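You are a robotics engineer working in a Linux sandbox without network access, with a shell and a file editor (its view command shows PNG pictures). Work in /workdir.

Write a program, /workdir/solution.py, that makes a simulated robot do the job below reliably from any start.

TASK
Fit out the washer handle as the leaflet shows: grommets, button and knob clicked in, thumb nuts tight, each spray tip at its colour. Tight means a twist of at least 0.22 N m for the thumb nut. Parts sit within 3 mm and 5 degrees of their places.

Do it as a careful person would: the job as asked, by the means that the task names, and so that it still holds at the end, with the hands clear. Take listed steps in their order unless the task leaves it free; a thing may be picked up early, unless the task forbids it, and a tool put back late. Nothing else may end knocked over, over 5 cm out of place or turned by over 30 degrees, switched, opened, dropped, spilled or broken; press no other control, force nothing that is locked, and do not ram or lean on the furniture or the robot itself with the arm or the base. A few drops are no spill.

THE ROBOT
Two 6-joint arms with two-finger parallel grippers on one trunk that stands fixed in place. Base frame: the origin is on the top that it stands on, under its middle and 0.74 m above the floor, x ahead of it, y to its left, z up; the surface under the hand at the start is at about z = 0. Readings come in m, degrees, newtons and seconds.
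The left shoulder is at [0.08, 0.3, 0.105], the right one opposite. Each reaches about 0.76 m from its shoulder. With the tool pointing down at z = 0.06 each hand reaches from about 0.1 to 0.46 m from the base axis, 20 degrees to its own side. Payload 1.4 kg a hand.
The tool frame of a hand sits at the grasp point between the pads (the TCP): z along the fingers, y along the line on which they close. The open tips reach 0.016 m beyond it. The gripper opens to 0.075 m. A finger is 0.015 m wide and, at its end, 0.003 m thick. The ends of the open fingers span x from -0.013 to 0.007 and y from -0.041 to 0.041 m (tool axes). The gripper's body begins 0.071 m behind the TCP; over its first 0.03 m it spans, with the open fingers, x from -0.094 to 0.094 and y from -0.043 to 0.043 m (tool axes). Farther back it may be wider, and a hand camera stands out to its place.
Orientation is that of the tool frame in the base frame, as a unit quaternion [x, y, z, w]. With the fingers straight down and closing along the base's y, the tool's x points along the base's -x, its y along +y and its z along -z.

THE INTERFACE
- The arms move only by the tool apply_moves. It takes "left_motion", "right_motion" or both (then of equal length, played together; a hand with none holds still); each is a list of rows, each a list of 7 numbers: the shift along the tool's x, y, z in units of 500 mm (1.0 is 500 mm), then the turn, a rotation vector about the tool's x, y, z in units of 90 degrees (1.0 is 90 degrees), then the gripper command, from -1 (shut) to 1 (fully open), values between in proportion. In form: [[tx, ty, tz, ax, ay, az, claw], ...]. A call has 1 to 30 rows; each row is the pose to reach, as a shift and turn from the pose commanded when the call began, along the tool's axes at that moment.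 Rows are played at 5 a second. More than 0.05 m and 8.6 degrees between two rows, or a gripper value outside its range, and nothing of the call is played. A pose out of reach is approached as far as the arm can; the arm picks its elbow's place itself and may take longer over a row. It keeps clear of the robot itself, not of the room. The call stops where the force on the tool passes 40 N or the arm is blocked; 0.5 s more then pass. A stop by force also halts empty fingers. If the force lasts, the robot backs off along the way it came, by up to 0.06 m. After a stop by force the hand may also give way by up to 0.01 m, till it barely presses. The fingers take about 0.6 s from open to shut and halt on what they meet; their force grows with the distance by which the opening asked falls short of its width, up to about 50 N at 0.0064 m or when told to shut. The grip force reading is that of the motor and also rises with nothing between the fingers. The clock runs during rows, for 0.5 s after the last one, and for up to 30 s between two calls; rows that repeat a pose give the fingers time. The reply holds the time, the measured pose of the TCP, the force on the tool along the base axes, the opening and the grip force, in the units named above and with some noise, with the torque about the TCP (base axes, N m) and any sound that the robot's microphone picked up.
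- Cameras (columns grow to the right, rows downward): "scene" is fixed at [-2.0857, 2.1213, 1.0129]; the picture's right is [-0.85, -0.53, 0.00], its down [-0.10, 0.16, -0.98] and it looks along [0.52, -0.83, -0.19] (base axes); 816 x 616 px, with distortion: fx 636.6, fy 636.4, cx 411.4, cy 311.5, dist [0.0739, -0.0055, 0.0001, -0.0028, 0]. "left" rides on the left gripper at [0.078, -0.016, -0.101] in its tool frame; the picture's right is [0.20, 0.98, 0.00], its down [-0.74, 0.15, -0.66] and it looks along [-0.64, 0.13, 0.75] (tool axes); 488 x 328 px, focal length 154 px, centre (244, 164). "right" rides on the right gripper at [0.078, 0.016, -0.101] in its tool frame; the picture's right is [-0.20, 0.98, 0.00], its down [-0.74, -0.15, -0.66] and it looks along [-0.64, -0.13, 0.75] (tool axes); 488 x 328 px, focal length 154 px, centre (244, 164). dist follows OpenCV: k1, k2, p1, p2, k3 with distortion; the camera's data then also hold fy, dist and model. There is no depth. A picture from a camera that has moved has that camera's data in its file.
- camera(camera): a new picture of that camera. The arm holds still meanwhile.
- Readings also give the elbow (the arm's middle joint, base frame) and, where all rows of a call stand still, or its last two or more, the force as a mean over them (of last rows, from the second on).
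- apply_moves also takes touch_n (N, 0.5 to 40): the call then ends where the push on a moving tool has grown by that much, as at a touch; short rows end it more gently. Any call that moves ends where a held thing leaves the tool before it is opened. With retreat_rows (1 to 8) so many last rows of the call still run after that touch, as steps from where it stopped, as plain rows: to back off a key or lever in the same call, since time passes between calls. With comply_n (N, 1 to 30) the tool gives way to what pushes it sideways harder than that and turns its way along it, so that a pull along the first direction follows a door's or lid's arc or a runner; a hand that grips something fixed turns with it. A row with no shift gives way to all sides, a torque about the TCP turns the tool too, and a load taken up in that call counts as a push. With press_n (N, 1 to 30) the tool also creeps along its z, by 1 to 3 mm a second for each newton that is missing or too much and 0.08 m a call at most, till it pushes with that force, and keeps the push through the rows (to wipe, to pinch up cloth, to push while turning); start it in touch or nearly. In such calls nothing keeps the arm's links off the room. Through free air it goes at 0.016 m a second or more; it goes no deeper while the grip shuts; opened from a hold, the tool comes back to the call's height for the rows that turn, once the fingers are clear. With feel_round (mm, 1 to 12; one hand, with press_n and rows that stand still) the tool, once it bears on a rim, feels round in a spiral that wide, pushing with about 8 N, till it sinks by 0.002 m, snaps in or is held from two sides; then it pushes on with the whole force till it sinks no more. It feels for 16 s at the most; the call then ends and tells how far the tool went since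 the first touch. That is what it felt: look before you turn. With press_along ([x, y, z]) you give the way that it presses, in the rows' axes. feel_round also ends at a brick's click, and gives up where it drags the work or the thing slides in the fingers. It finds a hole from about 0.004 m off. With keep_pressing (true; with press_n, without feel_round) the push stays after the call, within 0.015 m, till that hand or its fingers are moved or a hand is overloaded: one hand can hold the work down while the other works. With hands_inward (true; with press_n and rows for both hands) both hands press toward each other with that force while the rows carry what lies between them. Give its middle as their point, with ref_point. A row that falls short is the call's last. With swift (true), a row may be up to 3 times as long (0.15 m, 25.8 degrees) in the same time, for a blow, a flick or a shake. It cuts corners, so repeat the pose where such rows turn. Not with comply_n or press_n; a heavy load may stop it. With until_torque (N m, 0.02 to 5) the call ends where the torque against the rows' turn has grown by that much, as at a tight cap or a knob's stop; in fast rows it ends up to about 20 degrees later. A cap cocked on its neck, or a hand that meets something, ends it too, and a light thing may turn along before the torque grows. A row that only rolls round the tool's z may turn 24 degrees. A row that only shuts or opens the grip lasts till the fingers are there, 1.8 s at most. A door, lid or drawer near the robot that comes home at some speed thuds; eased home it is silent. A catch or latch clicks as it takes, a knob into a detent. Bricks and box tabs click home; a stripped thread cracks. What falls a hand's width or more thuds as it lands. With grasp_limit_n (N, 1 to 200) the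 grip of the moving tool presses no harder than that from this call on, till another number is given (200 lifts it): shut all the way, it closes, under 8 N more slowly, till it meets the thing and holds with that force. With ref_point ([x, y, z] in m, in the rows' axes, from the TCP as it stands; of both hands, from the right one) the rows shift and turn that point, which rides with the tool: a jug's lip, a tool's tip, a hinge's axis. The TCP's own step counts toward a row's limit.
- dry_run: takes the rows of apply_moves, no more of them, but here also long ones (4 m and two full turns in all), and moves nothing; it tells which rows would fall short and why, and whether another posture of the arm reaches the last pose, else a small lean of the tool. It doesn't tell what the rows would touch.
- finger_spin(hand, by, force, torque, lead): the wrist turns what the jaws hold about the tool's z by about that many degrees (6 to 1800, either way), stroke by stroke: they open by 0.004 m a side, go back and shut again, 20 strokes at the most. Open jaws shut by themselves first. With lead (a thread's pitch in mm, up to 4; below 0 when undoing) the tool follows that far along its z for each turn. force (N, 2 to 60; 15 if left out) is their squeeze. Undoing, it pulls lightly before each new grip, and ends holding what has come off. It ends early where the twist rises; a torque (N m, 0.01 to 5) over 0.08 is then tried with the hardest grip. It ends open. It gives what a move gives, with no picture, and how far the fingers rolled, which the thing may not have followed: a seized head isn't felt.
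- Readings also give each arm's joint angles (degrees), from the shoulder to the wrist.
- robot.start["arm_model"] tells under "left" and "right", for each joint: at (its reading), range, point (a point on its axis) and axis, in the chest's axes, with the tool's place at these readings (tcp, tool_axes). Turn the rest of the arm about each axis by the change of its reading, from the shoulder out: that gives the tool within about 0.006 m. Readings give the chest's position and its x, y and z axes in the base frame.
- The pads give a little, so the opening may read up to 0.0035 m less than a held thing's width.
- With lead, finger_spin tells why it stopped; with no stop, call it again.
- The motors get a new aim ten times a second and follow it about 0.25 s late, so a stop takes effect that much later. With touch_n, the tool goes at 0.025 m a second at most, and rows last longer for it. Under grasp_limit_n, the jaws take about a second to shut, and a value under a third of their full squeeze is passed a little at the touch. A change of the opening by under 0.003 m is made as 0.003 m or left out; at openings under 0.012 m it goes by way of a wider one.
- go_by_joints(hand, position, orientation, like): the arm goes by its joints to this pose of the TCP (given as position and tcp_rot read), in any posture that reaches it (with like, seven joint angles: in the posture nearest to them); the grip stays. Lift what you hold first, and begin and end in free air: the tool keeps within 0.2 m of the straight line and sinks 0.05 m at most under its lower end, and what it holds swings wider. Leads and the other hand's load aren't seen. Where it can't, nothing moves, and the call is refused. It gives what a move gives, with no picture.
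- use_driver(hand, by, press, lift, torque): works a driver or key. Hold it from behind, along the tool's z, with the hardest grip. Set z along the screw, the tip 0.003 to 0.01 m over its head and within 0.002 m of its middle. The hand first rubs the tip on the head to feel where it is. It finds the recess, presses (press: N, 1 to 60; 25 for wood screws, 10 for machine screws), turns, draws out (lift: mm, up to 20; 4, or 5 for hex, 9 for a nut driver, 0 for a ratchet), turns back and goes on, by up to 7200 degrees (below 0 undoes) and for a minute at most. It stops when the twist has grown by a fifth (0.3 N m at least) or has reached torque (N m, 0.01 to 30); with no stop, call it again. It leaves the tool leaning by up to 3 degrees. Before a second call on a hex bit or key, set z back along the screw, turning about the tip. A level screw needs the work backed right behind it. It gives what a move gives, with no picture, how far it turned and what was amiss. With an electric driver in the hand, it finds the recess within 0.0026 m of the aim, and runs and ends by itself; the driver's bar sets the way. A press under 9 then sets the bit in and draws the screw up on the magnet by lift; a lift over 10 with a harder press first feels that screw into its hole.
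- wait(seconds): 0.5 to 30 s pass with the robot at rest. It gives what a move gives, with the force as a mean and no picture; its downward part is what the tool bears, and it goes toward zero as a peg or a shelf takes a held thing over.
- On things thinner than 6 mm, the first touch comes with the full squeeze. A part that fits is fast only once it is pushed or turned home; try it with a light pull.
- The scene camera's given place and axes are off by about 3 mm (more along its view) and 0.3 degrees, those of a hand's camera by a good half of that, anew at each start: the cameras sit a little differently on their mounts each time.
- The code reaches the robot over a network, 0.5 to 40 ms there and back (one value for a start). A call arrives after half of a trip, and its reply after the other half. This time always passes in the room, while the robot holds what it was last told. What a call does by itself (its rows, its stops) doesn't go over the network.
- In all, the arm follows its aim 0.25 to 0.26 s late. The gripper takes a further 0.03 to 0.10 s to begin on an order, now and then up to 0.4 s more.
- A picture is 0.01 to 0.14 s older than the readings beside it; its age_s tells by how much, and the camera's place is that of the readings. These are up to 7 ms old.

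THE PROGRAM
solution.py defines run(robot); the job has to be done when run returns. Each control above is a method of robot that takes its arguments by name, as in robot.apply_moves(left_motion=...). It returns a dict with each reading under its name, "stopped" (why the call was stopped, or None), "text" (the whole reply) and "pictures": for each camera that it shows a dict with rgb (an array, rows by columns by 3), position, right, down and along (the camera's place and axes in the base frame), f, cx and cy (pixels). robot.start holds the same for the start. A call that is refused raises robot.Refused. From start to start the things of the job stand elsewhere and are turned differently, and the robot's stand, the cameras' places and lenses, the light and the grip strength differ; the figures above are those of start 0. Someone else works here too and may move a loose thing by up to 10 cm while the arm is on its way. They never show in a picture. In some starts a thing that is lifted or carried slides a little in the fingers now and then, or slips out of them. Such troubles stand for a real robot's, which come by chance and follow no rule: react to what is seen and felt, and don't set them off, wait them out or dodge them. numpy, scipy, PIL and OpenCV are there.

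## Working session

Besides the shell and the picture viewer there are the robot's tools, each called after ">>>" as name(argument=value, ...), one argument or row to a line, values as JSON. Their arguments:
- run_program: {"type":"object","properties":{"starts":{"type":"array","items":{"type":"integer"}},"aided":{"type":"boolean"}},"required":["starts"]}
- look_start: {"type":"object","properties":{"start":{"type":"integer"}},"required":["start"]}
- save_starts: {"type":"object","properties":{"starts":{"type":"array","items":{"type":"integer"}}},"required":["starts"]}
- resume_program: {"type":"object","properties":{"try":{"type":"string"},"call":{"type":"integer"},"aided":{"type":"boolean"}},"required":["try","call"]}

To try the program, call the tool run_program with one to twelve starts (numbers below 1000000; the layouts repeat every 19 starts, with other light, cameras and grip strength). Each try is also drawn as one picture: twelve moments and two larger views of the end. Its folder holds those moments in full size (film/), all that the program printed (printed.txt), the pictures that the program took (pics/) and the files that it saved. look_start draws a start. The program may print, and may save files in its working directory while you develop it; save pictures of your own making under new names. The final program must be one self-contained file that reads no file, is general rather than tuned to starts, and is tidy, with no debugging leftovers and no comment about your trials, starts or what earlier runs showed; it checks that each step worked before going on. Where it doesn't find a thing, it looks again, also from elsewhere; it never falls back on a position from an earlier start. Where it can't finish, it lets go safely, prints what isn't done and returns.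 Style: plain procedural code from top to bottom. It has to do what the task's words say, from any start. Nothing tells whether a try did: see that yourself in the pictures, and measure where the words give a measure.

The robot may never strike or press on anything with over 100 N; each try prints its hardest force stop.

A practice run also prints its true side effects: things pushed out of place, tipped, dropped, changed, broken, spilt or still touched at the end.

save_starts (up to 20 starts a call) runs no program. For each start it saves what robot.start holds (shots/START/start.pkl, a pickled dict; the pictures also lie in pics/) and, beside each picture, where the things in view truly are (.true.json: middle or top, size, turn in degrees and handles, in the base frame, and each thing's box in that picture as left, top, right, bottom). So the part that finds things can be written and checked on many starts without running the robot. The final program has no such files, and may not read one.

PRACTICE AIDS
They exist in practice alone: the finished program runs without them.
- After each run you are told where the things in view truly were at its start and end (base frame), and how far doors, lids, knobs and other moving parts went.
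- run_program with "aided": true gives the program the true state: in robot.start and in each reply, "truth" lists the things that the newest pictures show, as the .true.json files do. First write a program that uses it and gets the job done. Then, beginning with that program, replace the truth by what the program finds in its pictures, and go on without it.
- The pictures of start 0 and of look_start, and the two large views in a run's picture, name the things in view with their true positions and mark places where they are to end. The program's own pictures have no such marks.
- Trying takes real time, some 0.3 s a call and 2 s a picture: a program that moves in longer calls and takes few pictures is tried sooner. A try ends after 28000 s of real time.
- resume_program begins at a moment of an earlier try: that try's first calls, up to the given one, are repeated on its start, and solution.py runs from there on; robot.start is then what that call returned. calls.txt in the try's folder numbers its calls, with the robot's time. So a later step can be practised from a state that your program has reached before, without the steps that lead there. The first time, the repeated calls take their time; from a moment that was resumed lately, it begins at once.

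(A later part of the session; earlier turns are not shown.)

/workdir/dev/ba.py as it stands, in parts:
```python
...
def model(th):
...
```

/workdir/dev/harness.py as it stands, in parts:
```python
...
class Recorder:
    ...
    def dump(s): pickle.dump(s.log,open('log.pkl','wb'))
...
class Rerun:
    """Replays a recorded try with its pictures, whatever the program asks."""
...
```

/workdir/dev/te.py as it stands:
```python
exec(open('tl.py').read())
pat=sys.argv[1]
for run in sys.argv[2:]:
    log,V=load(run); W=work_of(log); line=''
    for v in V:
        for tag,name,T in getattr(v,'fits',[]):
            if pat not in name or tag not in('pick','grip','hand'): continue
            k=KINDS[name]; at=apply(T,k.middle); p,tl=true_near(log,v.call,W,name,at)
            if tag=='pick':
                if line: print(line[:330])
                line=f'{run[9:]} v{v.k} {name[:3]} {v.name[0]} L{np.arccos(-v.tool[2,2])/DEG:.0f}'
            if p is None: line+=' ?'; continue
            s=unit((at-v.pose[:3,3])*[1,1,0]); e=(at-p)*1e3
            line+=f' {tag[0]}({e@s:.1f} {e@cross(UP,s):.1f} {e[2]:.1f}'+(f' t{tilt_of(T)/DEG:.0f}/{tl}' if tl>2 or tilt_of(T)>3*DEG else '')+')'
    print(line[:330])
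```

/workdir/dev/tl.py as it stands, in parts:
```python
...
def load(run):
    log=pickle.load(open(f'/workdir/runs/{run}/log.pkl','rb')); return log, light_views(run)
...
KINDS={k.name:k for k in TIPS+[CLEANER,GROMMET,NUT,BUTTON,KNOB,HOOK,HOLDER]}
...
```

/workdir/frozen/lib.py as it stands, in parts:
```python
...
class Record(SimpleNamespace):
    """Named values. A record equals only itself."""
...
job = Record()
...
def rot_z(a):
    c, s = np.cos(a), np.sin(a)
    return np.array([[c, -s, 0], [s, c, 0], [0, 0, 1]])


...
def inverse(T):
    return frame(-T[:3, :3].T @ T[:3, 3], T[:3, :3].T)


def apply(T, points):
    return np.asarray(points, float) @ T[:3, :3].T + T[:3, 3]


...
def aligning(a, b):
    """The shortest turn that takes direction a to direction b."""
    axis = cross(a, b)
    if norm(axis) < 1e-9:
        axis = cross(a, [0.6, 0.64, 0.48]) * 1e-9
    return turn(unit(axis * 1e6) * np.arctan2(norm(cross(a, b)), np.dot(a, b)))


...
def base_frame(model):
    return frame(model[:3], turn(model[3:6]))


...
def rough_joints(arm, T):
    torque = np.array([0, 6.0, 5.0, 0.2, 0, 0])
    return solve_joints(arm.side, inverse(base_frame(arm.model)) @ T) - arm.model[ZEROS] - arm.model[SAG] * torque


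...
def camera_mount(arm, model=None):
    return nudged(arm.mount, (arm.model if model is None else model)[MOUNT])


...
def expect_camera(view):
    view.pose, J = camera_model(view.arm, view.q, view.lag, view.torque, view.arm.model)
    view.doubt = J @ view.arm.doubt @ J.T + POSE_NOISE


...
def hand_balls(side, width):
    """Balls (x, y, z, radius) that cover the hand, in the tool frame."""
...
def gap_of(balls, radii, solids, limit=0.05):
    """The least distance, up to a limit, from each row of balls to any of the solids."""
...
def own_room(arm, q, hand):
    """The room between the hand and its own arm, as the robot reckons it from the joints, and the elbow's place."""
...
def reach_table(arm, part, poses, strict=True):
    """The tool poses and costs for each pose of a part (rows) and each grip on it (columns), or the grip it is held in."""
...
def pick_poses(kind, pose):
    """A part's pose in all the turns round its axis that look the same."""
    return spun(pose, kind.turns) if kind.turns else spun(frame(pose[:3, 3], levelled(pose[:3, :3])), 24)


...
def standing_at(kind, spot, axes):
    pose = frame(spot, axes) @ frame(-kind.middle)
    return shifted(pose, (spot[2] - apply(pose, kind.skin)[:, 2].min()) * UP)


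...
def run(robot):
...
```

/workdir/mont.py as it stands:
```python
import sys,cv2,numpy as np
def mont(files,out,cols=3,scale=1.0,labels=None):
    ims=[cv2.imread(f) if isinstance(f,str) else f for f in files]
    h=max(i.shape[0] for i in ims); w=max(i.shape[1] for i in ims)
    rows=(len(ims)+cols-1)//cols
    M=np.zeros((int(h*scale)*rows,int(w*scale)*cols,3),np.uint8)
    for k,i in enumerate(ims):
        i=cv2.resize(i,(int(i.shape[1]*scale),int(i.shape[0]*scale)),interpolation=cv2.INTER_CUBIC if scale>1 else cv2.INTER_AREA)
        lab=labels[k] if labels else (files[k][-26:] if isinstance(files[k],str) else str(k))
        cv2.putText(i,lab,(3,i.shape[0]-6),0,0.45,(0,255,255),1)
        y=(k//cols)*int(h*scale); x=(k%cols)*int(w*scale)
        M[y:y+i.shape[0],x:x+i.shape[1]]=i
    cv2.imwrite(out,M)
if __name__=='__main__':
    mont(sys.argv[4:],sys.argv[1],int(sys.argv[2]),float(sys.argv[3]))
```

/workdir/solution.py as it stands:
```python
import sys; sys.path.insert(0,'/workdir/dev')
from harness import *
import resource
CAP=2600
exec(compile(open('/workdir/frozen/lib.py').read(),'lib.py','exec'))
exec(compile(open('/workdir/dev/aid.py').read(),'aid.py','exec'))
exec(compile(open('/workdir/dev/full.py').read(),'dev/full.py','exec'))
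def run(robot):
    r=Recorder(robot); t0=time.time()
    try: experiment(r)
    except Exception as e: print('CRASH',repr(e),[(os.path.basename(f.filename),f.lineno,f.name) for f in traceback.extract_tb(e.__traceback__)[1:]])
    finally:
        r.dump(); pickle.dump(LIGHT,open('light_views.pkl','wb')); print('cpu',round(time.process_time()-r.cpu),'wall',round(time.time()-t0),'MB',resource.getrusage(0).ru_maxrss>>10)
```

```bash
cd /workdir/dev; python te.py "" 025_start39 | cut -c1-300; cat tc.py ov.py
```

```text
39 v25 gro l L24 p(-2.2 0.7 -0.8) g(-1.8 -0.2 -0.8 t2/4) h(0.2 -0.4 3.2 t4/4) h(-1.9 1.8 -0.4) h(-0.7 1.7 -1.2 t0/9)
39 v35 gro l L15 p(-2.8 -1.0 -1.0) g(-2.7 -0.7 -1.1) h(-1.5 -0.6 -0.1) h(-2.1 1.2 0.1) h(-1.7 1.4 0.3)
39 v42 gro r L23 p(-0.9 2.9 -0.7)
39 v45 gro r L23 p(-1.9 2.6 -0.7) g(-1.8 2.2 -0.8) h(-0.8 3.9 0.6) h(-0.6 2.2 1.3) h(0.9 2.7 0.1) h(1.2 2.9 0.6) h(1.5 2.8 0.2) h(1.6 3.0 -0.1) h(1.5 1.7 -2.0 t12/13)
39 v57 gro r L24 p(-1.5 2.9 -0.5) g(-1.0 3.0 -0.5) h(0.3 3.9 0.7) h(0.0 1.7 0.4) h(1.2 2.2 0.4) h(1.5 2.2 0.6) h(0.6 1.4 -0.3)
39 v68 gro l L7 p(-3.2 -0.4 -1.4) g(-2.5 0.1 -1.5) h(-1.3 -0.4 -0.2) h(-1.1 0.6 -1.0) h(-1.4 0.8 -0.8 t1/3)
39 v75 gro r L8 p(2.1 1.9 -0.7) g(1.1 2.0 -0.7) h(2.3 1.5 0.2) h(-0.6 3.7 -0.3) h(-1.3 2.6 0.4 t1/3) h(-1.3 2.7 0.6 t1/3) h(-1.5 2.7 0.2 t1/4) h(-1.5 2.5 0.3 t1/4) h(-1.1 2.9 0.1 t1/4) h(-1.6 3.2 0.6 t1/4) h(-1.2 3.3 0.1 t1/5) h(-2.2 2.6 0.8 t1/5) h(-0.8 3.4 -0.0 t1/6) h(-1.8 3.7 -0.3 t1/6) h(-1.3 2
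39 v111 sto l L1 p(2.2 0.4 -0.1) g(1.5 0.6 -0.1) ? ?
39 v119 soa l L1 ? ? ? ?
39 v125 hos l L9 p(0.5 -1.9 -1.1 t16/16) g(0.4 -2.2 -1.1 t17/17) h(-0.7 2.4 -0.4) h(0.8 2.6 -0.4 t3/3) h(0.4 1.8 -0.7)
39 v131 gun l L16 p(0.5 2.3 -0.6) g(0.1 1.7 -0.5) h(0.0 3.0 -1.3) h(-0.1 2.6 -1.4) h(0.4 2.9 -1.0)
39 v137 thu l L1 p(0.4 0.8 -0.1) g(2.0 0.4 0.0) h(1.0 2.3 -2.0) h(0.9 2.4 -1.5)
39 v150 thu l L8 p(2.7 -0.8 -0.0) g(3.3 -1.0 0.0) h(-0.5 1.6 -1.2) h(-1.4 0.4 0.2) h(-1.1 0.5 -0.0) h(-0.6 0.8 0.1) h(-0.8 0.6 -0.2)
39 v166 red r L40 p(1.0 2.0 -0.1) g(2.0 1.3 0.0) h(-3.6 -0.6 0.8) h(-1.9 0.0 1.2) h(-1.8 -0.7 0.6) h(-2.0 -0.4 1.7) h(-1.2 0.4 0.9) h(-1.6 0.3 1.3) h(-1.7 -0.1 0.9) h(-1.4 -0.2 1.0) h(-1.8 -0.3 1.1) h(-1.3 0.4 1.1) h(-1.4 -0.2 1.7) h(-0.8 0.1 1.3) h(-2.9 -0.2 1.5)
39 v184 yel r L1 p(1.0 -1.7 0.1 t91/90) g(1.2 -2.5 0.1 t91/90) h(-0.2 -2.1 -0.2 t85/83)
39 v189 yel l L1 p(1.2 1.1 -1.0 t88/90) g(0.6 0.8 0.0 t89/90) h(1.2 -1.1 1.0 t89/90)
39 v194 yel l L42 p(0.9 0.1 1.3 t92/90) g(1.8 0.7 1.2 t92/90) h(-1.4 0.3 -0.3 t0/3) h(-1.0 0.5 0.1) h(-1.5 0.5 -0.1) h(-0.7 0.3 -0.2) h(-1.0 0.4 -0.2)
39 v202 gre r L16 p(5.6 3.8 -1.0) g(3.0 4.0 -1.1) h(4.8 1.6 -11.5 t3/1) h(5.3 2.3 -6.4 t15/2) h(1.8 4.9 -7.7 t2/17)
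39 v219 gre l L10 p(-0.0 0.1 -0.1 t99/101) g(0.1 0.1 -0.1 t100/101) h(0.6 0.4 -0.3 t108/109)
39 v224 gre l L42 p(0.6 0.2 -0.0 t90/90) g(0.8 0.6 0.9 t92/90) h(-0.4 -0.4 -0.7 t1/3) h(-0.1 0.0 0.5 t2/4) h(-0.6 0.5 1.1)
39 v230 whi r L16 p(2.0 1.6 0.2) g(2.0 1.6 0.2) h(-1.7 -0.4 1.1) h(-0.5 -0.2 0.9) h(-0.5 -0.1 0.4) h(-0.4 0.6 1.0) h(-0.6 0.7 1.0) h(-0.0 0.1 1.1) h(-0.3 0.2 1.2) h(-0.5 0.4 1.2) h(-0.9 0.3 1.5) h(-0.6 0.1 0.8) h(-0.9 0.0 1.0) h(-0.8 0.3 0.9) h(-0.7 0.6 0.8)
39 v248 blu r L6 p(-1.1 3.2 -0.7 t89/90) g(-1.3 2.9 0.4 t89/90) h(-1.0 -1.6 -1.0 t96/96)
39 v253 blu r L42 p(-0.3 -2.0 -0.5 t91/90) g(0.6 -1.0 -0.1 t89/90) h(0.8 -4.0 -3.9 t7/8) h(-0.0 -4.2 -4.0 t5/6) h(-1.0 -4.6 -3.1 t10/9) h(0.1 -4.4 -3.9 t10/9) h(0.3 -4.5 -3.6 t1/3) h(0.3 -4.1 -2.6 t14/13) h(0.2 -4.1 -3.9 t14/13) h(0.2 -4.3 -2.5 t2/3) h(-0.0 -4.4 -3.7 t11/9) h(0.7 -4.7 -3.7 t11/9) h(
39 v275 blu r L8 p(2.4 0.2 -0.0) g(0.8 0.7 -0.2) h(-2.0 -0.2 1.7) h(-1.0 0.6 1.4) h(-1.1 0.5 1.6) h(-2.3 -0.2 1.3) h(-1.2 -0.2 1.6) h(-1.2 0.6 1.4 t3/3)
39 v284 tip r L8 p(2.8 2.5 0.1) g(2.6 2.4 -0.0 t3/0) h(-0.7 -0.2 0.5) h(-0.6 -0.3 0.6) h(-0.8 0.5 0.5 t1/3)
exec(open('tl.py').read())
seats=make_parts(); rows=[]
for run in sys.argv[2:]:
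    log,V=load(run); W=work_of(log)
    for i,v in enumerate(V):
        for tag,name,T in getattr(v,'fits',[]):
            if tag!='hand' or sys.argv[1] not in name: continue
            a,b=log[v.call-2][2],log[v.call-1][2]; key=v.name+'_position'
            if key not in a or key not in b or a[key][2]-b[key][2]<0.0035 or a[key][2]-b[key][2]>0.024: continue
            k=KINDS[name]; at=apply(T,k.middle); p=min([s for s in seats if s.kind is k],key=lambda s:norm(s.seat[:3,3]-at))
            p0,_=true_near(log,v.call-2,W,name,at,0.03); p1,tl=true_near(log,v.call-1,W,name,at,0.03)
            if p0 is None or p1 is None or norm((p0-p.seat[:3,3])[:2])>0.01: continue
            zt=p.seat[2,3]+{'spr':0.016,'gro':0.007,'tip':0.0177}[sys.argv[1][:3]]+k.middle[2]
            sh=apply(W,[0.08,0.3*(1 if v.name=='left' else -1),0.105]); u=unit((p0-sh)*[1,1,0]); r=(p0-sh)@u
            c=p0+u*(p0[2]-zt)*(zt-k.middle[2]-0.105)/r-p.seat[:3,3]; e=p1-p.seat[:3,3]; w=cross(UP,u)
            rows.append((c@u*1e3,c@w*1e3,(p1[2]-zt)*1e3,e@u*1e3,e@w*1e3,np.arccos(-v.tool[2,2])/DEG,(p0[2]-zt)*1e3))
R=np.array(rows); ok=R[:,2]<-4
print('in ',ok.sum(),R[ok].mean(0).round(1),R[ok].std(0).round(1)); print('out',(~ok).sum(),R[~ok].mean(0).round(1),R[~ok].std(0).round(1))
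print(' '.join('%s(%.1f %.1f>%.1f %.1f z%.0f L%.0f)'%('IN' if r[2]<-4 else '',r[0],r[1],r[3],r[4],r[2],r[5]) for r in R if np.hypot(r[0],r[1])<1.6 or r[2]<-4))
exec(open('tl.py').read())
ims=[];L=[]
for a in sys.argv[1:]:
    run,r=a.split(':'); log,V=load(run)
    for k in map(int,r.split(',')):
        v=V[k]; loaded(v); im=(255*(np.clip(v.image[...,::-1],0,255)/255)**0.65).astype('u1'); im=cv2.resize(im,None,fx=1.25,fy=1.25,interpolation=cv2.INTER_CUBIC)
        if hasattr(v,'pose'):
            E=np.vstack([PANEL_EDGES,BOARD_EDGES]); E=E[~hidden(E[:,:3],v.pose[:3,3],FIXTURE)]; p,d=project(v,E[:,:3]); dots(im,((p[d>0.02]+0.5)*1.25-0.5).round().astype(int))
        ims.append(im[::-1,::-1].copy()); L.append(f'{k} {v.name} {getattr(v,"fitted",None)}')
mont(ims,'/tmp/m.png',2,labels=L)
```

```bash
cd /workdir/dev; cat r3.py | head -30; cat > rw.py <<'E'
from harness import *
exec(compile(open('/workdir/frozen/lib.py').read(),'lib.py','exec'))
def note(*a,**k): pass
def out_of_time(): return job.reply['clock']>2600
_fit=fit_camera; F=[]; OUT=[]
def fit_camera(view,start,doubt,reaches,edges=None):
    r=_fit(view,start,doubt,reaches,edges); F.append((view.pose,r[1],r[2],r[0])); return r
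_place=place_camera
def place_camera(view):
    F.clear(); expect_camera(view); e=view.pose; w=_place(view); p=apply(inverse(camera_mount(view.arm)),[0,0,0.012])
    OUT.append(dict(k=R.k-1,name=view.arm.name,expected=e,fits=list(F),pose=view.pose,fitted=view.fitted,doubt=view.doubt,board=job.board,tip=p,covers=view.covers,model=view.arm.model.copy(),q=view.q,lag=view.lag,torque=view.torque,width=view.width,call=R.i)); return w
R=Rerun(sys.argv[1])
try: run(R)
except R.End: print('end',R.i)
for o in OUT: o['covers']=[vars(s) for s in o['covers']]
pickle.dump(OUT,open(f'/workdir/runs/{sys.argv[1]}/cams.pkl','wb'))
E
(python rw.py 025_start39 & python rw.py 025_start53; wait); cat > rw2.py <<'E'
exec(open('tl.py').read())
O=pickle.load(open(f'/workdir/runs/{sys.argv[1]}/cams.pkl','rb'))
np.set_printoptions(precision=1,floatmode='fixed')
for o in O:
    if len(o['fits'])>1 and o['pose'] is o['fits'][1][0] or len(sys.argv)>2 and int(sys.argv[2])<=o['k']<=int(sys.argv[3]):
        d=lambda T:(apply(T,o['tip'])-apply(o['expected'],o['tip']))*1e3
        print(o['k'],o['name'][0],apply(o['expected'],o['tip']).round(2)*100,*['| %d %.2f %s'%(h,s,d(T)) for T,h,s,w in o['fits']])
E
python rw2.py 025_start39
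```

```text
from harness import *
exec(open('/workdir/frozen/lib.py').read())
def note(*a,**k): pass
import copy
_look=look; N=[0]
def look(arm,learn=True):
    v=_look(arm,learn)
    if not v.fitted:
        e=v.pose; o=[]
        for loose,reaches in ((2,(3,2,1.5)),(12,(9,6,4,3,2,1.5)),(30,(14,9,6,4,3,2,1.5))):
            w=copy.copy(v); w.pose=e; H,h,s=fit_camera(w,e,v.doubt*loose,reaches); d=step_between(e,w.pose); o.append('%d %.2f [%s] %.1f'%(h,s,' '.join('%.0f'%x for x in d[:3]*1e3),norm(d[3:])/DEG))
        print('v%d'%(job.robot.k-1),arm.name[0],e[:3,3].round(2),'sd %.1f'%(np.sqrt(np.trace(v.doubt[:3,:3]))*1e3),' | '.join(o),flush=True)
    return v
try: run(Rerun(sys.argv[1],int(sys.argv[2])))
except Rerun.End: pass
DIVERGED 281 go_by_joints apply_moves
end 281
All parts are fitted.
2 l [ 3.0  2.0 14.0] | 58 0.18 [-0.7 -1.2  0.7] | 294 0.92 [-5.3 -2.8  0.5]
3 l [-6.0  5.0 15.0] | 110 0.31 [1.0 0.3 1.9] | 259 0.72 [ 2.6 -1.9  8.1]
4 l [-10.0  16.0  17.0] | 132 0.32 [0.9 0.3 0.7] | 287 0.68 [-0.4 -2.0  2.8]
12 l [-3.0 48.0 11.0] | 26 0.65 [0.0 0.3 0.1] | 39 0.95 [ 2.3 -2.4  0.5]
17 l [-24.0  39.0  12.0] | 57 0.45 [-0.1 -0.0  0.1] | 80 0.62 [ 5.4 -3.2  3.5]
18 r [ -7.0 -35.0  12.0] | 148 0.70 [ 2.2  1.5 -4.0] | 171 0.81 [ 1.7  1.1 -5.7]
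23 r [-12.0 -38.0  13.0] | 128 0.40 [-0.7 -0.9  0.8] | 191 0.60 [ 3.0  4.4 -1.9]
27 l [  2.0 -26.0   6.0] | 24 0.17 [-0.2  0.3  0.1] | 125 0.89 [ 2.5 -1.3  4.6]
42 r [  9.0 -26.0   6.0] | 102 0.65 [-1.5 -0.6  1.1] | 129 0.80 [-2.0 -0.4  1.4]
48 r [ 7.0 -0.0  7.0] | 162 0.63 [-1.8 -0.7 -0.6] | 212 0.82 [-2.3 -2.0  0.0]
49 r [7.0 0.0 6.0] | 164 0.65 [-0.5 -1.5 -1.4] | 204 0.80 [-0.5 -2.2 -1.5]
60 r [6.0 0.0 7.0] | 164 0.63 [-1.8 -0.5 -1.2] | 224 0.85 [-2.1 -1.2 -1.0]
64 r [6.0 0.0 9.0] | 69 0.28 [1.5 0.3 1.4] | 214 0.87 [1.1 0.4 3.9]
102 r [ -9.0 -40.0  11.0] | 136 0.49 [-0.6 -0.6  1.2] | 173 0.63 [ 3.3  3.5 -2.7]
136 l [  0.0 -14.0  11.0] | 176 0.56 [ 0.6 -0.8  0.8] | 276 0.88 [ 0.3 -1.9  1.6]
137 l [-1.0 36.0  6.0] | 21 0.44 [ 0.1 -0.1  0.1] | 45 0.92 [-1.6 -1.4  2.5]
138 l [-1.0 35.0  2.0] | 18 0.56 [0.1 0.1 0.2] | 25 0.76 [-0.2 -1.3  2.4]
143 l [-6.0 14.0  7.0] | 58 0.58 [-0.5  0.1  0.1] | 80 0.77 [ 1.6 -2.5 -1.9]
144 l [-6.0 15.0  7.0] | 64 0.63 [-0.7  0.1  0.1] | 83 0.79 [ 1.5 -2.8 -1.7]
145 l [-6.0 15.0  7.0] | 59 0.61 [-0.8  0.0 -0.1] | 79 0.81 [ 1.5 -3.0 -1.9]
146 l [-6.0 15.0  7.0] | 51 0.54 [-0.5 -0.0  0.3] | 76 0.80 [ 2.0 -3.2 -1.3]
167 r [  2.0 -39.0   4.0] | 45 0.35 [-0.1  0.7  0.1] | 93 0.73 [1.6 1.3 0.9]
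168 r [ 6.0 10.0 10.0] | 87 0.52 [-0.7 -0.4 -0.3] | 136 0.80 [-2.7 -0.4 -0.3]
180 r [ 6.0 10.0  6.0] | 8 0.05 [-0.6  0.1  0.6] | 116 0.78 [ 0.8 -0.5  3.3]
181 r [ 6.0 10.0 10.0] | 22 0.15 [ 0.1 -0.3 -0.0] | 127 0.88 [2.0 0.3 3.4]
184 r [ 10.0 -29.0   6.0] | 80 0.54 [-0.2 -0.6  0.6] | 113 0.76 [-1.0 -0.6  0.2]
185 r [ 10.0 -29.0   2.0] | 68 0.59 [-0.1 -0.3  0.5] | 85 0.73 [-0.1 -0.2  0.2]
191 l [ 6.0 37.0  4.0] | 84 0.66 [-0.6 -0.6 -0.3] | 101 0.77 [-1.4 -0.6  0.6]
198 l [6.0 5.0 8.0] | 52 0.25 [-0.0 -0.1  0.2] | 182 0.88 [ 1.2 -1.2  2.2]
201 l [ 6.0  5.0 11.0] | 46 0.21 [-0.2 -0.3 -0.4] | 188 0.85 [ 1.7 -1.4  1.9]
202 r [-18.0 -33.0   6.0] | 45 0.46 [0.1 0.1 0.1] | 64 0.61 [4.0 1.4 3.4]
203 r [-18.0 -33.0   2.0] | 23 0.52 [0.0 0.4 0.1] | 42 0.82 [-1.4  3.5  2.5]
209 r [12.0  4.0  9.0] | 64 0.54 [-0.0 -0.9  0.7] | 84 0.73 [ 0.6 -1.2  0.1]
211 r [14.0 -1.0  9.0] | 87 0.46 [-0.5 -0.1 -0.4] | 152 0.80 [-1.8 -0.1 -1.2]
232 r [ 6.0 -5.0  9.0] | 57 0.25 [ 0.6 -0.3 -0.4] | 214 0.90 [-3.3 -0.0 -0.2]
255 r [-10.0 -35.0   6.0] | 44 0.26 [0.7 0.0 0.5] | 149 0.87 [ 2.2  2.2 -0.6]
256 r [-10.0 -35.0   6.0] | 90 0.58 [0.5 0.6 0.0] | 134 0.84 [ 2.4  1.0 -0.9]
257 r [-10.0 -34.0   5.0] | 60 0.50 [0.5 0.4 0.3] | 97 0.78 [2.1 0.8 0.0]
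258 r [-10.0 -34.0   5.0] | 44 0.37 [0.9 0.9 0.2] | 94 0.78 [1.1 3.0 1.3]
259 r [-10.0 -35.0   6.0] | 94 0.64 [0.6 0.8 0.3] | 136 0.93 [ 1.0  1.1 -1.4]
260 r [-10.0 -34.0   5.0] | 65 0.51 [0.8 0.4 0.2] | 99 0.77 [1.2 0.4 1.2]
261 r [-10.0 -34.0   5.0] | 70 0.56 [0.5 1.6 0.0] | 96 0.76 [1.2 2.1 1.6]
264 r [-10.0 -34.0   5.0] | 66 0.54 [0.8 1.3 0.3] | 93 0.75 [1.1 2.0 1.8]
268 r [-10.0 -34.0   5.0] | 66 0.55 [0.4 1.6 0.4] | 95 0.77 [0.7 2.1 2.1]
272 r [-10.0 -34.0   5.0] | 58 0.47 [0.1 1.5 0.2] | 92 0.72 [0.5 2.2 1.9]
286 r [-4.0 -6.0  8.0] | 83 0.42 [ 0.3 -0.4  0.0] | 129 0.65 [-2.6  0.1 -0.4]
```

```bash
cd /workdir/dev; cat > fm.py <<'E'
exec(open('tl.py').read())
job.parts=[]
for a in job.arms: a.model[:]=0; a.model[:2]=[-0.315,0.01]; a.model[SAG]=MODEL_MEAN[SAG]
B=base_frame(job.right.model)
def case(kind,axes,label):
  print(label)
  for y in (-0.38,-0.34,-0.3,-0.26,-0.22):
    out=[]
    for x in (0.125,0.135,0.145,0.153,0.161):
        pose=standing_at(kind,apply(B,[x,y,0]),axes); part=Record(kind=kind,pose=pose)
        if gap_of(apply(pose,kind.skin)[None],np.zeros(len(kind.skin)),[BOARD])[0]<0: out.append('   x   '); continue
        best=(np.inf,0,'')
        for arm in job.arms:
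            tools,costs=reach_table(arm,part,pick_poses(kind,pose)); costs=costs+kind.grip_costs; k=np.unravel_index(costs.argmin(),costs.shape)
            if costs[k]<best[0]: best=(costs[k],own_room(arm,rough_joints(arm,tools[k][None]),hand_balls(arm.side,0.04))[0][0]*1e3,arm.name[0])
        out.append('%3.1f %2.0f%s'%best if best[2] else '   -   ')
    print('  ',y,' | '.join(out))
for name in sys.argv[1:]:
    k=[k for k in KINDS.values() if name in k.name][0]
    case(k,np.eye(3),k.name+' upright')
    if k in SLIM:
        for yaw in (0,90,180): case(k,rot_z(yaw*DEG)@aligning(k.rests[np.argmin([abs(r[2]) for r in k.rests])],UP),k.name+' lying %d'%yaw)
E
python fm.py grommet nut button knob red
```

```text
grommet upright
   -0.38 0.6  4r | 0.5  4r | 0.4 13r | 0.6 12r | 2.8  6r
   -0.34    -    | 0.9  3r | 0.6  3r |    -    |    -   
   -0.3    -    | 1.4  2r | 0.9  2r |    -    |    -   
   -0.26 0.8  4r | 0.6  4r | 0.5 10r | 0.6 10r | 2.8  4r
   -0.22 0.3  9r | 0.3  6r | 0.4 21r | 0.4 26r | 0.7 24r
thumb nut upright
   -0.38 1.7  3r | 1.1  6r | 1.4  3r |    -    |    x   
   -0.34    -    | 3.8  1r | 1.0  3r |    -    |    x   
   -0.3    -    | 2.8  5r | 2.9  1r |    -    |    x   
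   -0.26    -    |    -    |    -    |    -    |    x   
   -0.22 0.5 14r | 0.4 13r | 0.4 21r | 0.4 26r |    x   
stop button upright
   -0.38 0.6  3r | 0.4  5r | 0.4 12r | 0.5 13r | 1.4 11r
   -0.34    -    | 0.7  5r | 0.6  4r | 2.8 10r | 2.9  1r
   -0.3    -    | 1.2  3r | 0.9  9r | 3.0  9r | 2.8  5r
   -0.26 0.7  5r | 0.6  4r | 0.4 10r | 0.5 10r | 1.3  5r
   -0.22 0.3  9r | 0.3  7r | 0.3  6r | 0.3 27r | 0.6 24r
soap knob upright
   -0.38 0.8  5r | 0.6  5r | 0.6 12r | 1.2 11r |    -   
   -0.34    -    | 1.6  3r | 1.2  3r |    -    |    -   
   -0.3    -    | 2.2  2r | 1.1  3r |    -    |    -   
   -0.26 1.1  4r | 0.8  5r | 0.6  4r | 1.1 11r |    -   
   -0.22 0.5  8r | 0.5  5r | 0.5  4r | 0.7 20r | 1.4 23r
red spray tip upright
   -0.38 0.5  3r | 0.4  4r | 0.3 13r | 0.4 20r | 0.3  6r
   -0.34 1.8  1r | 0.7  6r | 0.4  5r | 0.4 11r | 0.6  0r
   -0.3 2.7  2r | 1.0  3r | 0.7 10r | 0.5  8r | 0.4  5r
   -0.26 1.0  2r | 0.7  9r | 0.5 12r | 0.4 10r | 0.4 15r
   -0.22 0.4 11r | 0.3  9r | 0.3  8r | 0.3  7r | 0.3  8r
red spray tip lying 0
   -0.38 2.7 11r | 2.7 17r | 2.7 19r | 2.7 18r |    x   
   -0.34    -    |    -    |    -    |    -    |    x   
   -0.3    -    |    -    |    -    |    -    |    x   
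   -0.26 3.0  3r | 2.7  8r | 2.6  7r | 2.3  2r |    x   
   -0.22 0.6  6r | 0.5  5r | 0.5 13r | 0.5 20r |    x   
red spray tip lying 90
   -0.38 2.6  5r | 1.2  3r | 0.5  8r | 2.3 14r | 3.3  3r
   -0.34 2.9  3r | 2.3 -2r | 0.7  3r | 2.4  1r | 4.3  4r
   -0.3    -    | 3.9 -2r | 3.0  1r | 3.3  7r |    -   
   -0.26 3.2  2r | 3.1  4r | 2.8  3r | 1.6  6r |    -   
   -0.22 2.7  5r | 2.7 15r | 2.0  7r | 1.6  5r |    -   
red spray tip lying 180
   -0.38 2.7 21r | 2.6 20r | 2.6 20r | 3.5 10r |    x   
   -0.34    -    |    -    |    -    |    -    |    x   
   -0.3    -    |    -    |    -    |    -    |    x   
   -0.26 2.6  6r | 1.8  2r | 2.1  8r | 3.0  5r |    x   
   -0.22 0.5 13r | 0.5 21r | 0.6 21r | 1.1 19r |    x   
```

```bash
cd /workdir; ls; wc -l src/*; cat build.sh; cat exp.sh
```

```text
__pycache__
build.sh
dev
exp.sh
final.py
frozen
mont.py
pics
runs
shots
show_truth.py
solution.py
src
start0
   445 src/p1_core.py
   334 src/p2_scene.py
   357 src/p3_start.py
   124 src/p4_parts.py
   314 src/p5_find.py
   196 src/p6_plan.py
   509 src/p7_work.py
   151 src/p8_run.py
  2430 total
#!/bin/bash
# build.sh: the self-contained program, without the note() lines, in final.py
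cat /workdir/src/p1*.py > /tmp/cat.py
for f in /workdir/src/p[2-9]*.py; do printf '\n\n' >> /tmp/cat.py; cat $f >> /tmp/cat.py; done
grep -vE '^\s*note\(' /tmp/cat.py > /workdir/final.py
python /workdir/dev/lint.py /workdir/final.py
#!/bin/bash
# exp.sh dev/eN.py [CAP]: make solution.py run an experiment with a frozen copy of the library
rm -rf /workdir/frozen; mkdir /workdir/frozen; cat /workdir/src/p*.py > /workdir/frozen/lib.py
cat > /workdir/solution.py <<F
import sys; sys.path.insert(0,'/workdir/dev')
from harness import *
import resource
CAP=${2:-2000}
exec(compile(open('/workdir/frozen/lib.py').read(),'lib.py','exec'))
exec(compile(open('/workdir/dev/aid.py').read(),'aid.py','exec'))
exec(compile(open('/workdir/$1').read(),'$1','exec'))
def run(robot):
    r=Recorder(robot); t0=time.time()
    try: experiment(r)
    except Exception as e: print('CRASH',repr(e),[(os.path.basename(f.filename),f.lineno,f.name) for f in traceback.extract_tb(e.__traceback__)[1:]])
    finally:
        r.dump(); pickle.dump(LIGHT,open('light_views.pkl','wb')); print('cpu',round(time.process_time()-r.cpu),'wall',round(time.time()-t0),'MB',resource.getrusage(0).ru_maxrss>>10)
F
```

```bash
cd /workdir; cat src/p6_plan.py
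```

```text
# ---------------------------------------------------------------- ways to hold a part

# Where each kind may be gripped, in mm: the point, the line of closing, the width, the depth on the pads and a cost.
X, Y = (1, 0, 0), (0, 1, 0)
PLATE_HOLDS = [((x, 0, 4.5), Y, 32, 3, 1.0) for x in (-10, 15)]
HOLDS = {GROMMET.name: [((0, 0, 11.5), Y, 27, 3.5, 0)], NUT.name: [((0, 0, 11.5), Y, 29.6, 5.5, 0)],
         BUTTON.name: [((0, 0, 14), Y, 27, 3.5, 0)], KNOB.name: [((0, 0, 9), Y, 30, 6, 0)],
         CLEANER.name: [((0, 0, 29), Y, 15, 7, 0)],
         **{tip.name: [((0, 0, 24.5), Y, 20.6, 6, 0), ((0, 0, 8), Y, 11, 3.5, 1)] for tip in TIPS},
         HOOK.name: [((59, 0, 40), Y, 31.6, 12, 0), ((69, 8, 51.5), X, 30, 5, 1), ((69, -8, 51.5), X, 30, 5, 1)]
         + PLATE_HOLDS,
         HOLDER.name: [((58, 0, 36), Y, 42.6, 12, 0), ((58, 17.4, 42), X, 10, 3.5, 1), ((58, -17.4, 42), X, 10, 3.5, 1)]
         + PLATE_HOLDS}
SPARE_WIDTH = 0.011
SLIM = TIPS + [CLEANER]


def grips_of(kind):
    """All poses in the tool frame in which a part can sit between the pads, with their widths and costs."""
    if not hasattr(kind, "grips"):
        grips = []
        for point, closing, width, depth, cost in HOLDS[kind.name]:
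            depths = [(depth, 0.0)] + [(2.5, 0.6)] * (3.5 < depth < 10)
            for sign, angle, (depth, extra) in itertools.product((1, -1)[:1 + (kind.turns == 1)], range(0, 360, 8), depths):
                y = sign * np.array(closing, float)
                z = turn(y * angle * DEG) @ -UP
                axes = np.c_[cross(y, z), y, z]
                tool = frame(np.array(point) / 1000 - axes @ [0.001, 0, FINGER_END - depth / 1000], axes)
                hand = hand_balls(1, width / 1000 + 0.002)
                if gap_of(apply(tool, hand[:, :3]), hand[:, 3], kind.solids) > -0.0004:
                    grips.append((inverse(tool), width / 1000, cost + extra))
        kind.grips, kind.widths, kind.grip_costs = map(np.array, zip(*grips))
    return kind.grips


def spun(pose, count):
    """A pose turned round the part's own axis in so many even steps."""
    return np.array([pose @ frame([0, 0, 0], rot_z(2 * np.pi * k / count)) for k in range(count)])


def tool_costs(arm, tools, widths, solids, strict):
    """How awkward each tool pose is to work in; infinite where it is out of reach or lacks room."""
    costs = np.full(len(tools), np.inf)
    lean, slant = np.arccos(np.clip(-tools[:, 2, 2], -1, 1)), np.abs(tools[:, 2, 1])
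    ok = np.flatnonzero((lean < 65 * DEG) & (slant < 0.45))
    q = rough_joints(arm, tools[ok])
    spare = np.minimum(joint_room(q), joint_room(rough_joints(arm, shifted_up(tools[ok], 0.035))) + 2 * DEG)
    able = spare > (5 if strict else 0.5) * DEG
    ok, q, spare = ok[able], q[able], spare[able]
    costs[ok] = ((lean[ok] / (32 * DEG)) ** 2 + (slant[ok] / 0.25) ** 2 + 4 * DEG / spare + (q[:, 4] / (45 * DEG)) ** 2
                 + (q[:, 5] / (130 * DEG)) ** 2 + ramp(q[:, 2], -25 * DEG, -65 * DEG) ** 2 * 3)
    for failed in arm.failures:
        alike = (norm(tools[ok, :3, 3] - failed[:3, 3]) < 0.025) & (np.sum(tools[ok, :3, :3] * failed[:3, :3], (1, 2)) > 2.88)
        costs[ok] += 2 * alike
    for width in np.unique(widths[ok]):
        some = ok[widths[ok] == width]
        gaps = room(arm, tools[some], width + SPARE_WIDTH, solids, limit=0.012, tips=0.004)
        costs[some] += np.where(gaps > (0.002 if strict else -0.002), (0.004 / np.maximum(gaps, 0.0015)) ** 2, np.inf)
    return costs


def shifted_up(poses, rise):
    return poses + rise * np.outer([0, 0, 1, 0], [0, 0, 0, 1])


def reach_table(arm, part, poses, strict=True):
    """The tool poses and costs for each pose of a part (rows) and each grip on it (columns), or the grip it is held in."""
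    if arm.held is part:
        grips, widths = arm.grip[None], np.array([round(arm.width, 3)])
    else:
        grips, widths = grips_of(part.kind), part.kind.widths
    tools = poses[:, None] @ np.linalg.inv(grips)[None]
    costs = tool_costs(arm, tools.reshape(-1, 4, 4), np.tile(widths, len(poses)), surroundings(arm, part), strict)
    return tools, costs.reshape(tools.shape[:2])


def pick_poses(kind, pose):
    """A part's pose in all the turns round its axis that look the same."""
    return spun(pose, kind.turns) if kind.turns else spun(frame(pose[:3, 3], levelled(pose[:3, :3])), 24)


def levelled(axes):
    """Axes turned round their own z until their y is level."""
    return axes @ rot_z(np.arctan2(axes[2, 1], axes[2, 0]) if abs(axes[2, 2]) < 0.995 else 0)


def seat_poses(part):
    return spun(part.seat, 1 if part.kind.turns == 1 else 36)


def seat_costs(arm, part, strict=True):
    """The costs of fitting a part in each turn of its seat, where a leaning tool counts double."""
    tools, costs = reach_table(arm, part, shifted_up(seat_poses(part), 0.002), strict)
    return costs + (np.arccos(np.clip(-tools[..., 2, 2], -1, 1)) / (32 * DEG)) ** 2


def stations(part):
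    """Free flat places to set a part down at: one handy for each arm and one for both."""
    spots = np.array([(x, y, 0.0) for x in np.arange(-0.2, 0.15, 0.012) for y in np.arange(-0.42, 0.43, 0.012)])
    rim = circle(0, 0, 0, part.kind.radius + 0.012, 0.008)[:, :3]
    floors = floor_under(spots[:, None] + rim)
    spots[:, 2] = floor_under(spots)
    spots = spots[(floors == spots[:, 2:]).all(1) & (spots[:, 2] < BOARD_Z + 0.001)]
    solids = [solid for solid in surroundings(job.left, part) if solid is not BENCH and solid is not BOARD]
    gaps = gap_of((spots + 0.02 * UP)[:, None], np.zeros(1), solids, 0.12) - part.kind.radius
    far = [np.abs(norm(spots - apply(base_frame(arm.model), [0.06, 0.3 * arm.side, 0])) - 0.35) for arm in job.arms]
    crowding = np.where(gaps > 0.022, np.maximum(0.07 - gaps, 0) * 3, np.inf) + 0.03 * (spots[:, 2] < BOARD_Z)
    return [spots[k] for k in {np.argmin(way + crowding) for way in (*far, np.maximum(*far))}]


def landing(kind, tilt):
    """The tilt, in whole degrees, in which a turned part comes to rest if it is let go at another."""
    angles = np.arange(181) * DEG
    heights = -((kind.skin - kind.centre) @ [np.sin(angles), 0 * angles, np.cos(angles)]).min(0)
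    tilt = int(np.clip(tilt, 0, 180))
    for _ in range(60):
        first = max(tilt - 4, 0)
        tilt = first + int(heights[first:tilt + 5].argmin())
    return tilt


def releases(kind, pose):
    """The ways up in which a part may be let go, each with the way up in which it then comes to rest."""
    if kind.turns == 1:
        return [(up, up) for up in kind.rests if up[2] == 1 or abs(up[2]) < 0.55 and tilt_of(pose) > 100 * DEG]
    pairs = {(tilt, landing(kind, tilt)) for tilt in range(0, 181, 12)
             if abs(landing(kind, tilt + 9) - landing(kind, tilt - 9)) < 25}
    pairs |= {(rest, rest) for _, rest in pairs}
    return [[rot_y(tilt * DEG) @ UP for tilt in pair] for pair in sorted(pairs) if pair[1] > 0 or kind not in SLIM]


def standing_at(kind, spot, axes):
    pose = frame(spot, axes) @ frame(-kind.middle)
    return shifted(pose, (spot[2] - apply(pose, kind.skin)[:, 2].min()) * UP)


def stopovers(part, origin):
    """Poses in which a part may be let go on its way. Those that end in the same rest have the same state."""
    kind, options = part.kind, []
    for (n, spot), (up, rest), yaw in itertools.product(enumerate(stations(part)), releases(kind, origin), range(0, 360, 30)):
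        pose, end = [standing_at(kind, spot, rot_z(yaw * DEG) @ aligning(way, UP)) for way in (up, rest)]
        options.append(Record(pose=pose, rest=end, depth=0.0, cost=(norm(up - rest) / 0.55) ** 2,
                              state=(n, *rest.round(2), yaw * (kind.turns == 1 or abs(rest[2]) < 0.99))))
    for n, hole in enumerate(rack_holes() if kind in SLIM else []):
        depth = kind.solids[-2 if kind in TIPS else 1].low[2]
        pose = frame([*hole, RACK_Z - depth])
        if gap_of(apply(pose, kind.middle)[None], np.zeros(1), others_of(part)) > 0.02:
            options += [Record(pose=T, rest=T, depth=depth, cost=0.0, state=("rack", n)) for T in spun(pose, 12)]
    return options


def turns_at(kind, pose):
    """The turns of a part round its axis that a grip planned for a stopover can have."""
    return spun(pose, 1 if kind.turns == 1 else 2)


def plan_move(part, strict=True):
    """The cheapest way to bring a part to its seat. Gives the first leg: arm, grip, tool pose and where to."""
    kind = part.kind
    picks = [reach_table(arm, part, pick_poses(kind, part.pose), strict) for arm in job.arms]
    starts = np.array([costs.min(0) + kind.grip_costs + 0.2 * arm.parked for arm, (_, costs) in zip(job.arms, picks)])
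    seats = np.array([seat_costs(arm, part, strict).min(0) for arm in job.arms])
    totals, chosen = starts + seats, []
    options = stopovers(part, part.pose) if totals.min() > 5.5 and np.isfinite(starts.min()) else []
    if options:
        poses = np.array([turns_at(kind, option.pose) for option in options])
        tables = np.array([reach_table(arm, part, poses.reshape(-1, 4, 4))[1].reshape(*poses.shape[:2], -1).min(1)
                           for arm in job.arms])
        costs, names = np.array([option.cost for option in options]), [option.state for option in options]
        states, ends = np.array([names.index(name) for name in names]), seats
        for _ in range(3):
            onward = np.full(len(options), np.inf)
            np.minimum.at(onward, states, np.where(costs < 1e-6, (tables + kind.grip_costs + ends[:, None]).min((0, 2)), np.inf))
            legs = tables + (onward[states] + costs + 3)[:, None]
            ends = np.minimum(seats, legs.min(1))
        legs = legs + starts[:, None]
        if legs.min() < totals.min():
            best = np.unravel_index(legs.argmin(), legs.shape)[1]
            totals, chosen = legs[:, best], [option for option in options if option.state == options[best].state]
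    if not np.isfinite(totals.min()):
        return plan_move(part, False) if strict else None
    side, grip = np.unravel_index(totals.argmin(), totals.shape)
    tools, costs = picks[side]
    return Record(arm=job.arms[side], tool=tools[costs[:, grip].argmin(), grip], grip=kind.grips[grip],
                  width=kind.widths[grip], stopovers=chosen, cost=totals.min() + 10 * (not strict))


def make_parts():
    """The parts in the leaflet's order, each with its seat."""
    seats = [(GROMMET, hole, -0.007) for hole in TIP_HOLES]
    seats += [(BUTTON, BUTTON_HOLE, -0.01), (KNOB, SPINDLE, 0.001), (HOOK, (STUD_X, STUD_Y), 0.0),
              (HOLDER, (STUD_X, -STUD_Y), 0.0), (NUT, (STUD_X, STUD_Y), 0.0078), (NUT, (STUD_X, -STUD_Y), 0.0078)]
    seats += [(tip, hole, -0.008) for tip, hole in zip(TIPS, TIP_HOLES)] + [(CLEANER, CLEANER_HOLE, -0.0177)]
    return [Record(kind=kind, seat=frame([*place, PANEL_Z + height]), pose=None, last=None, origin=None,
                   sure=False, pushes=0, turned=0.0, clicked=False, fitted=False, failures=0)
            for kind, place, height in seats]
```

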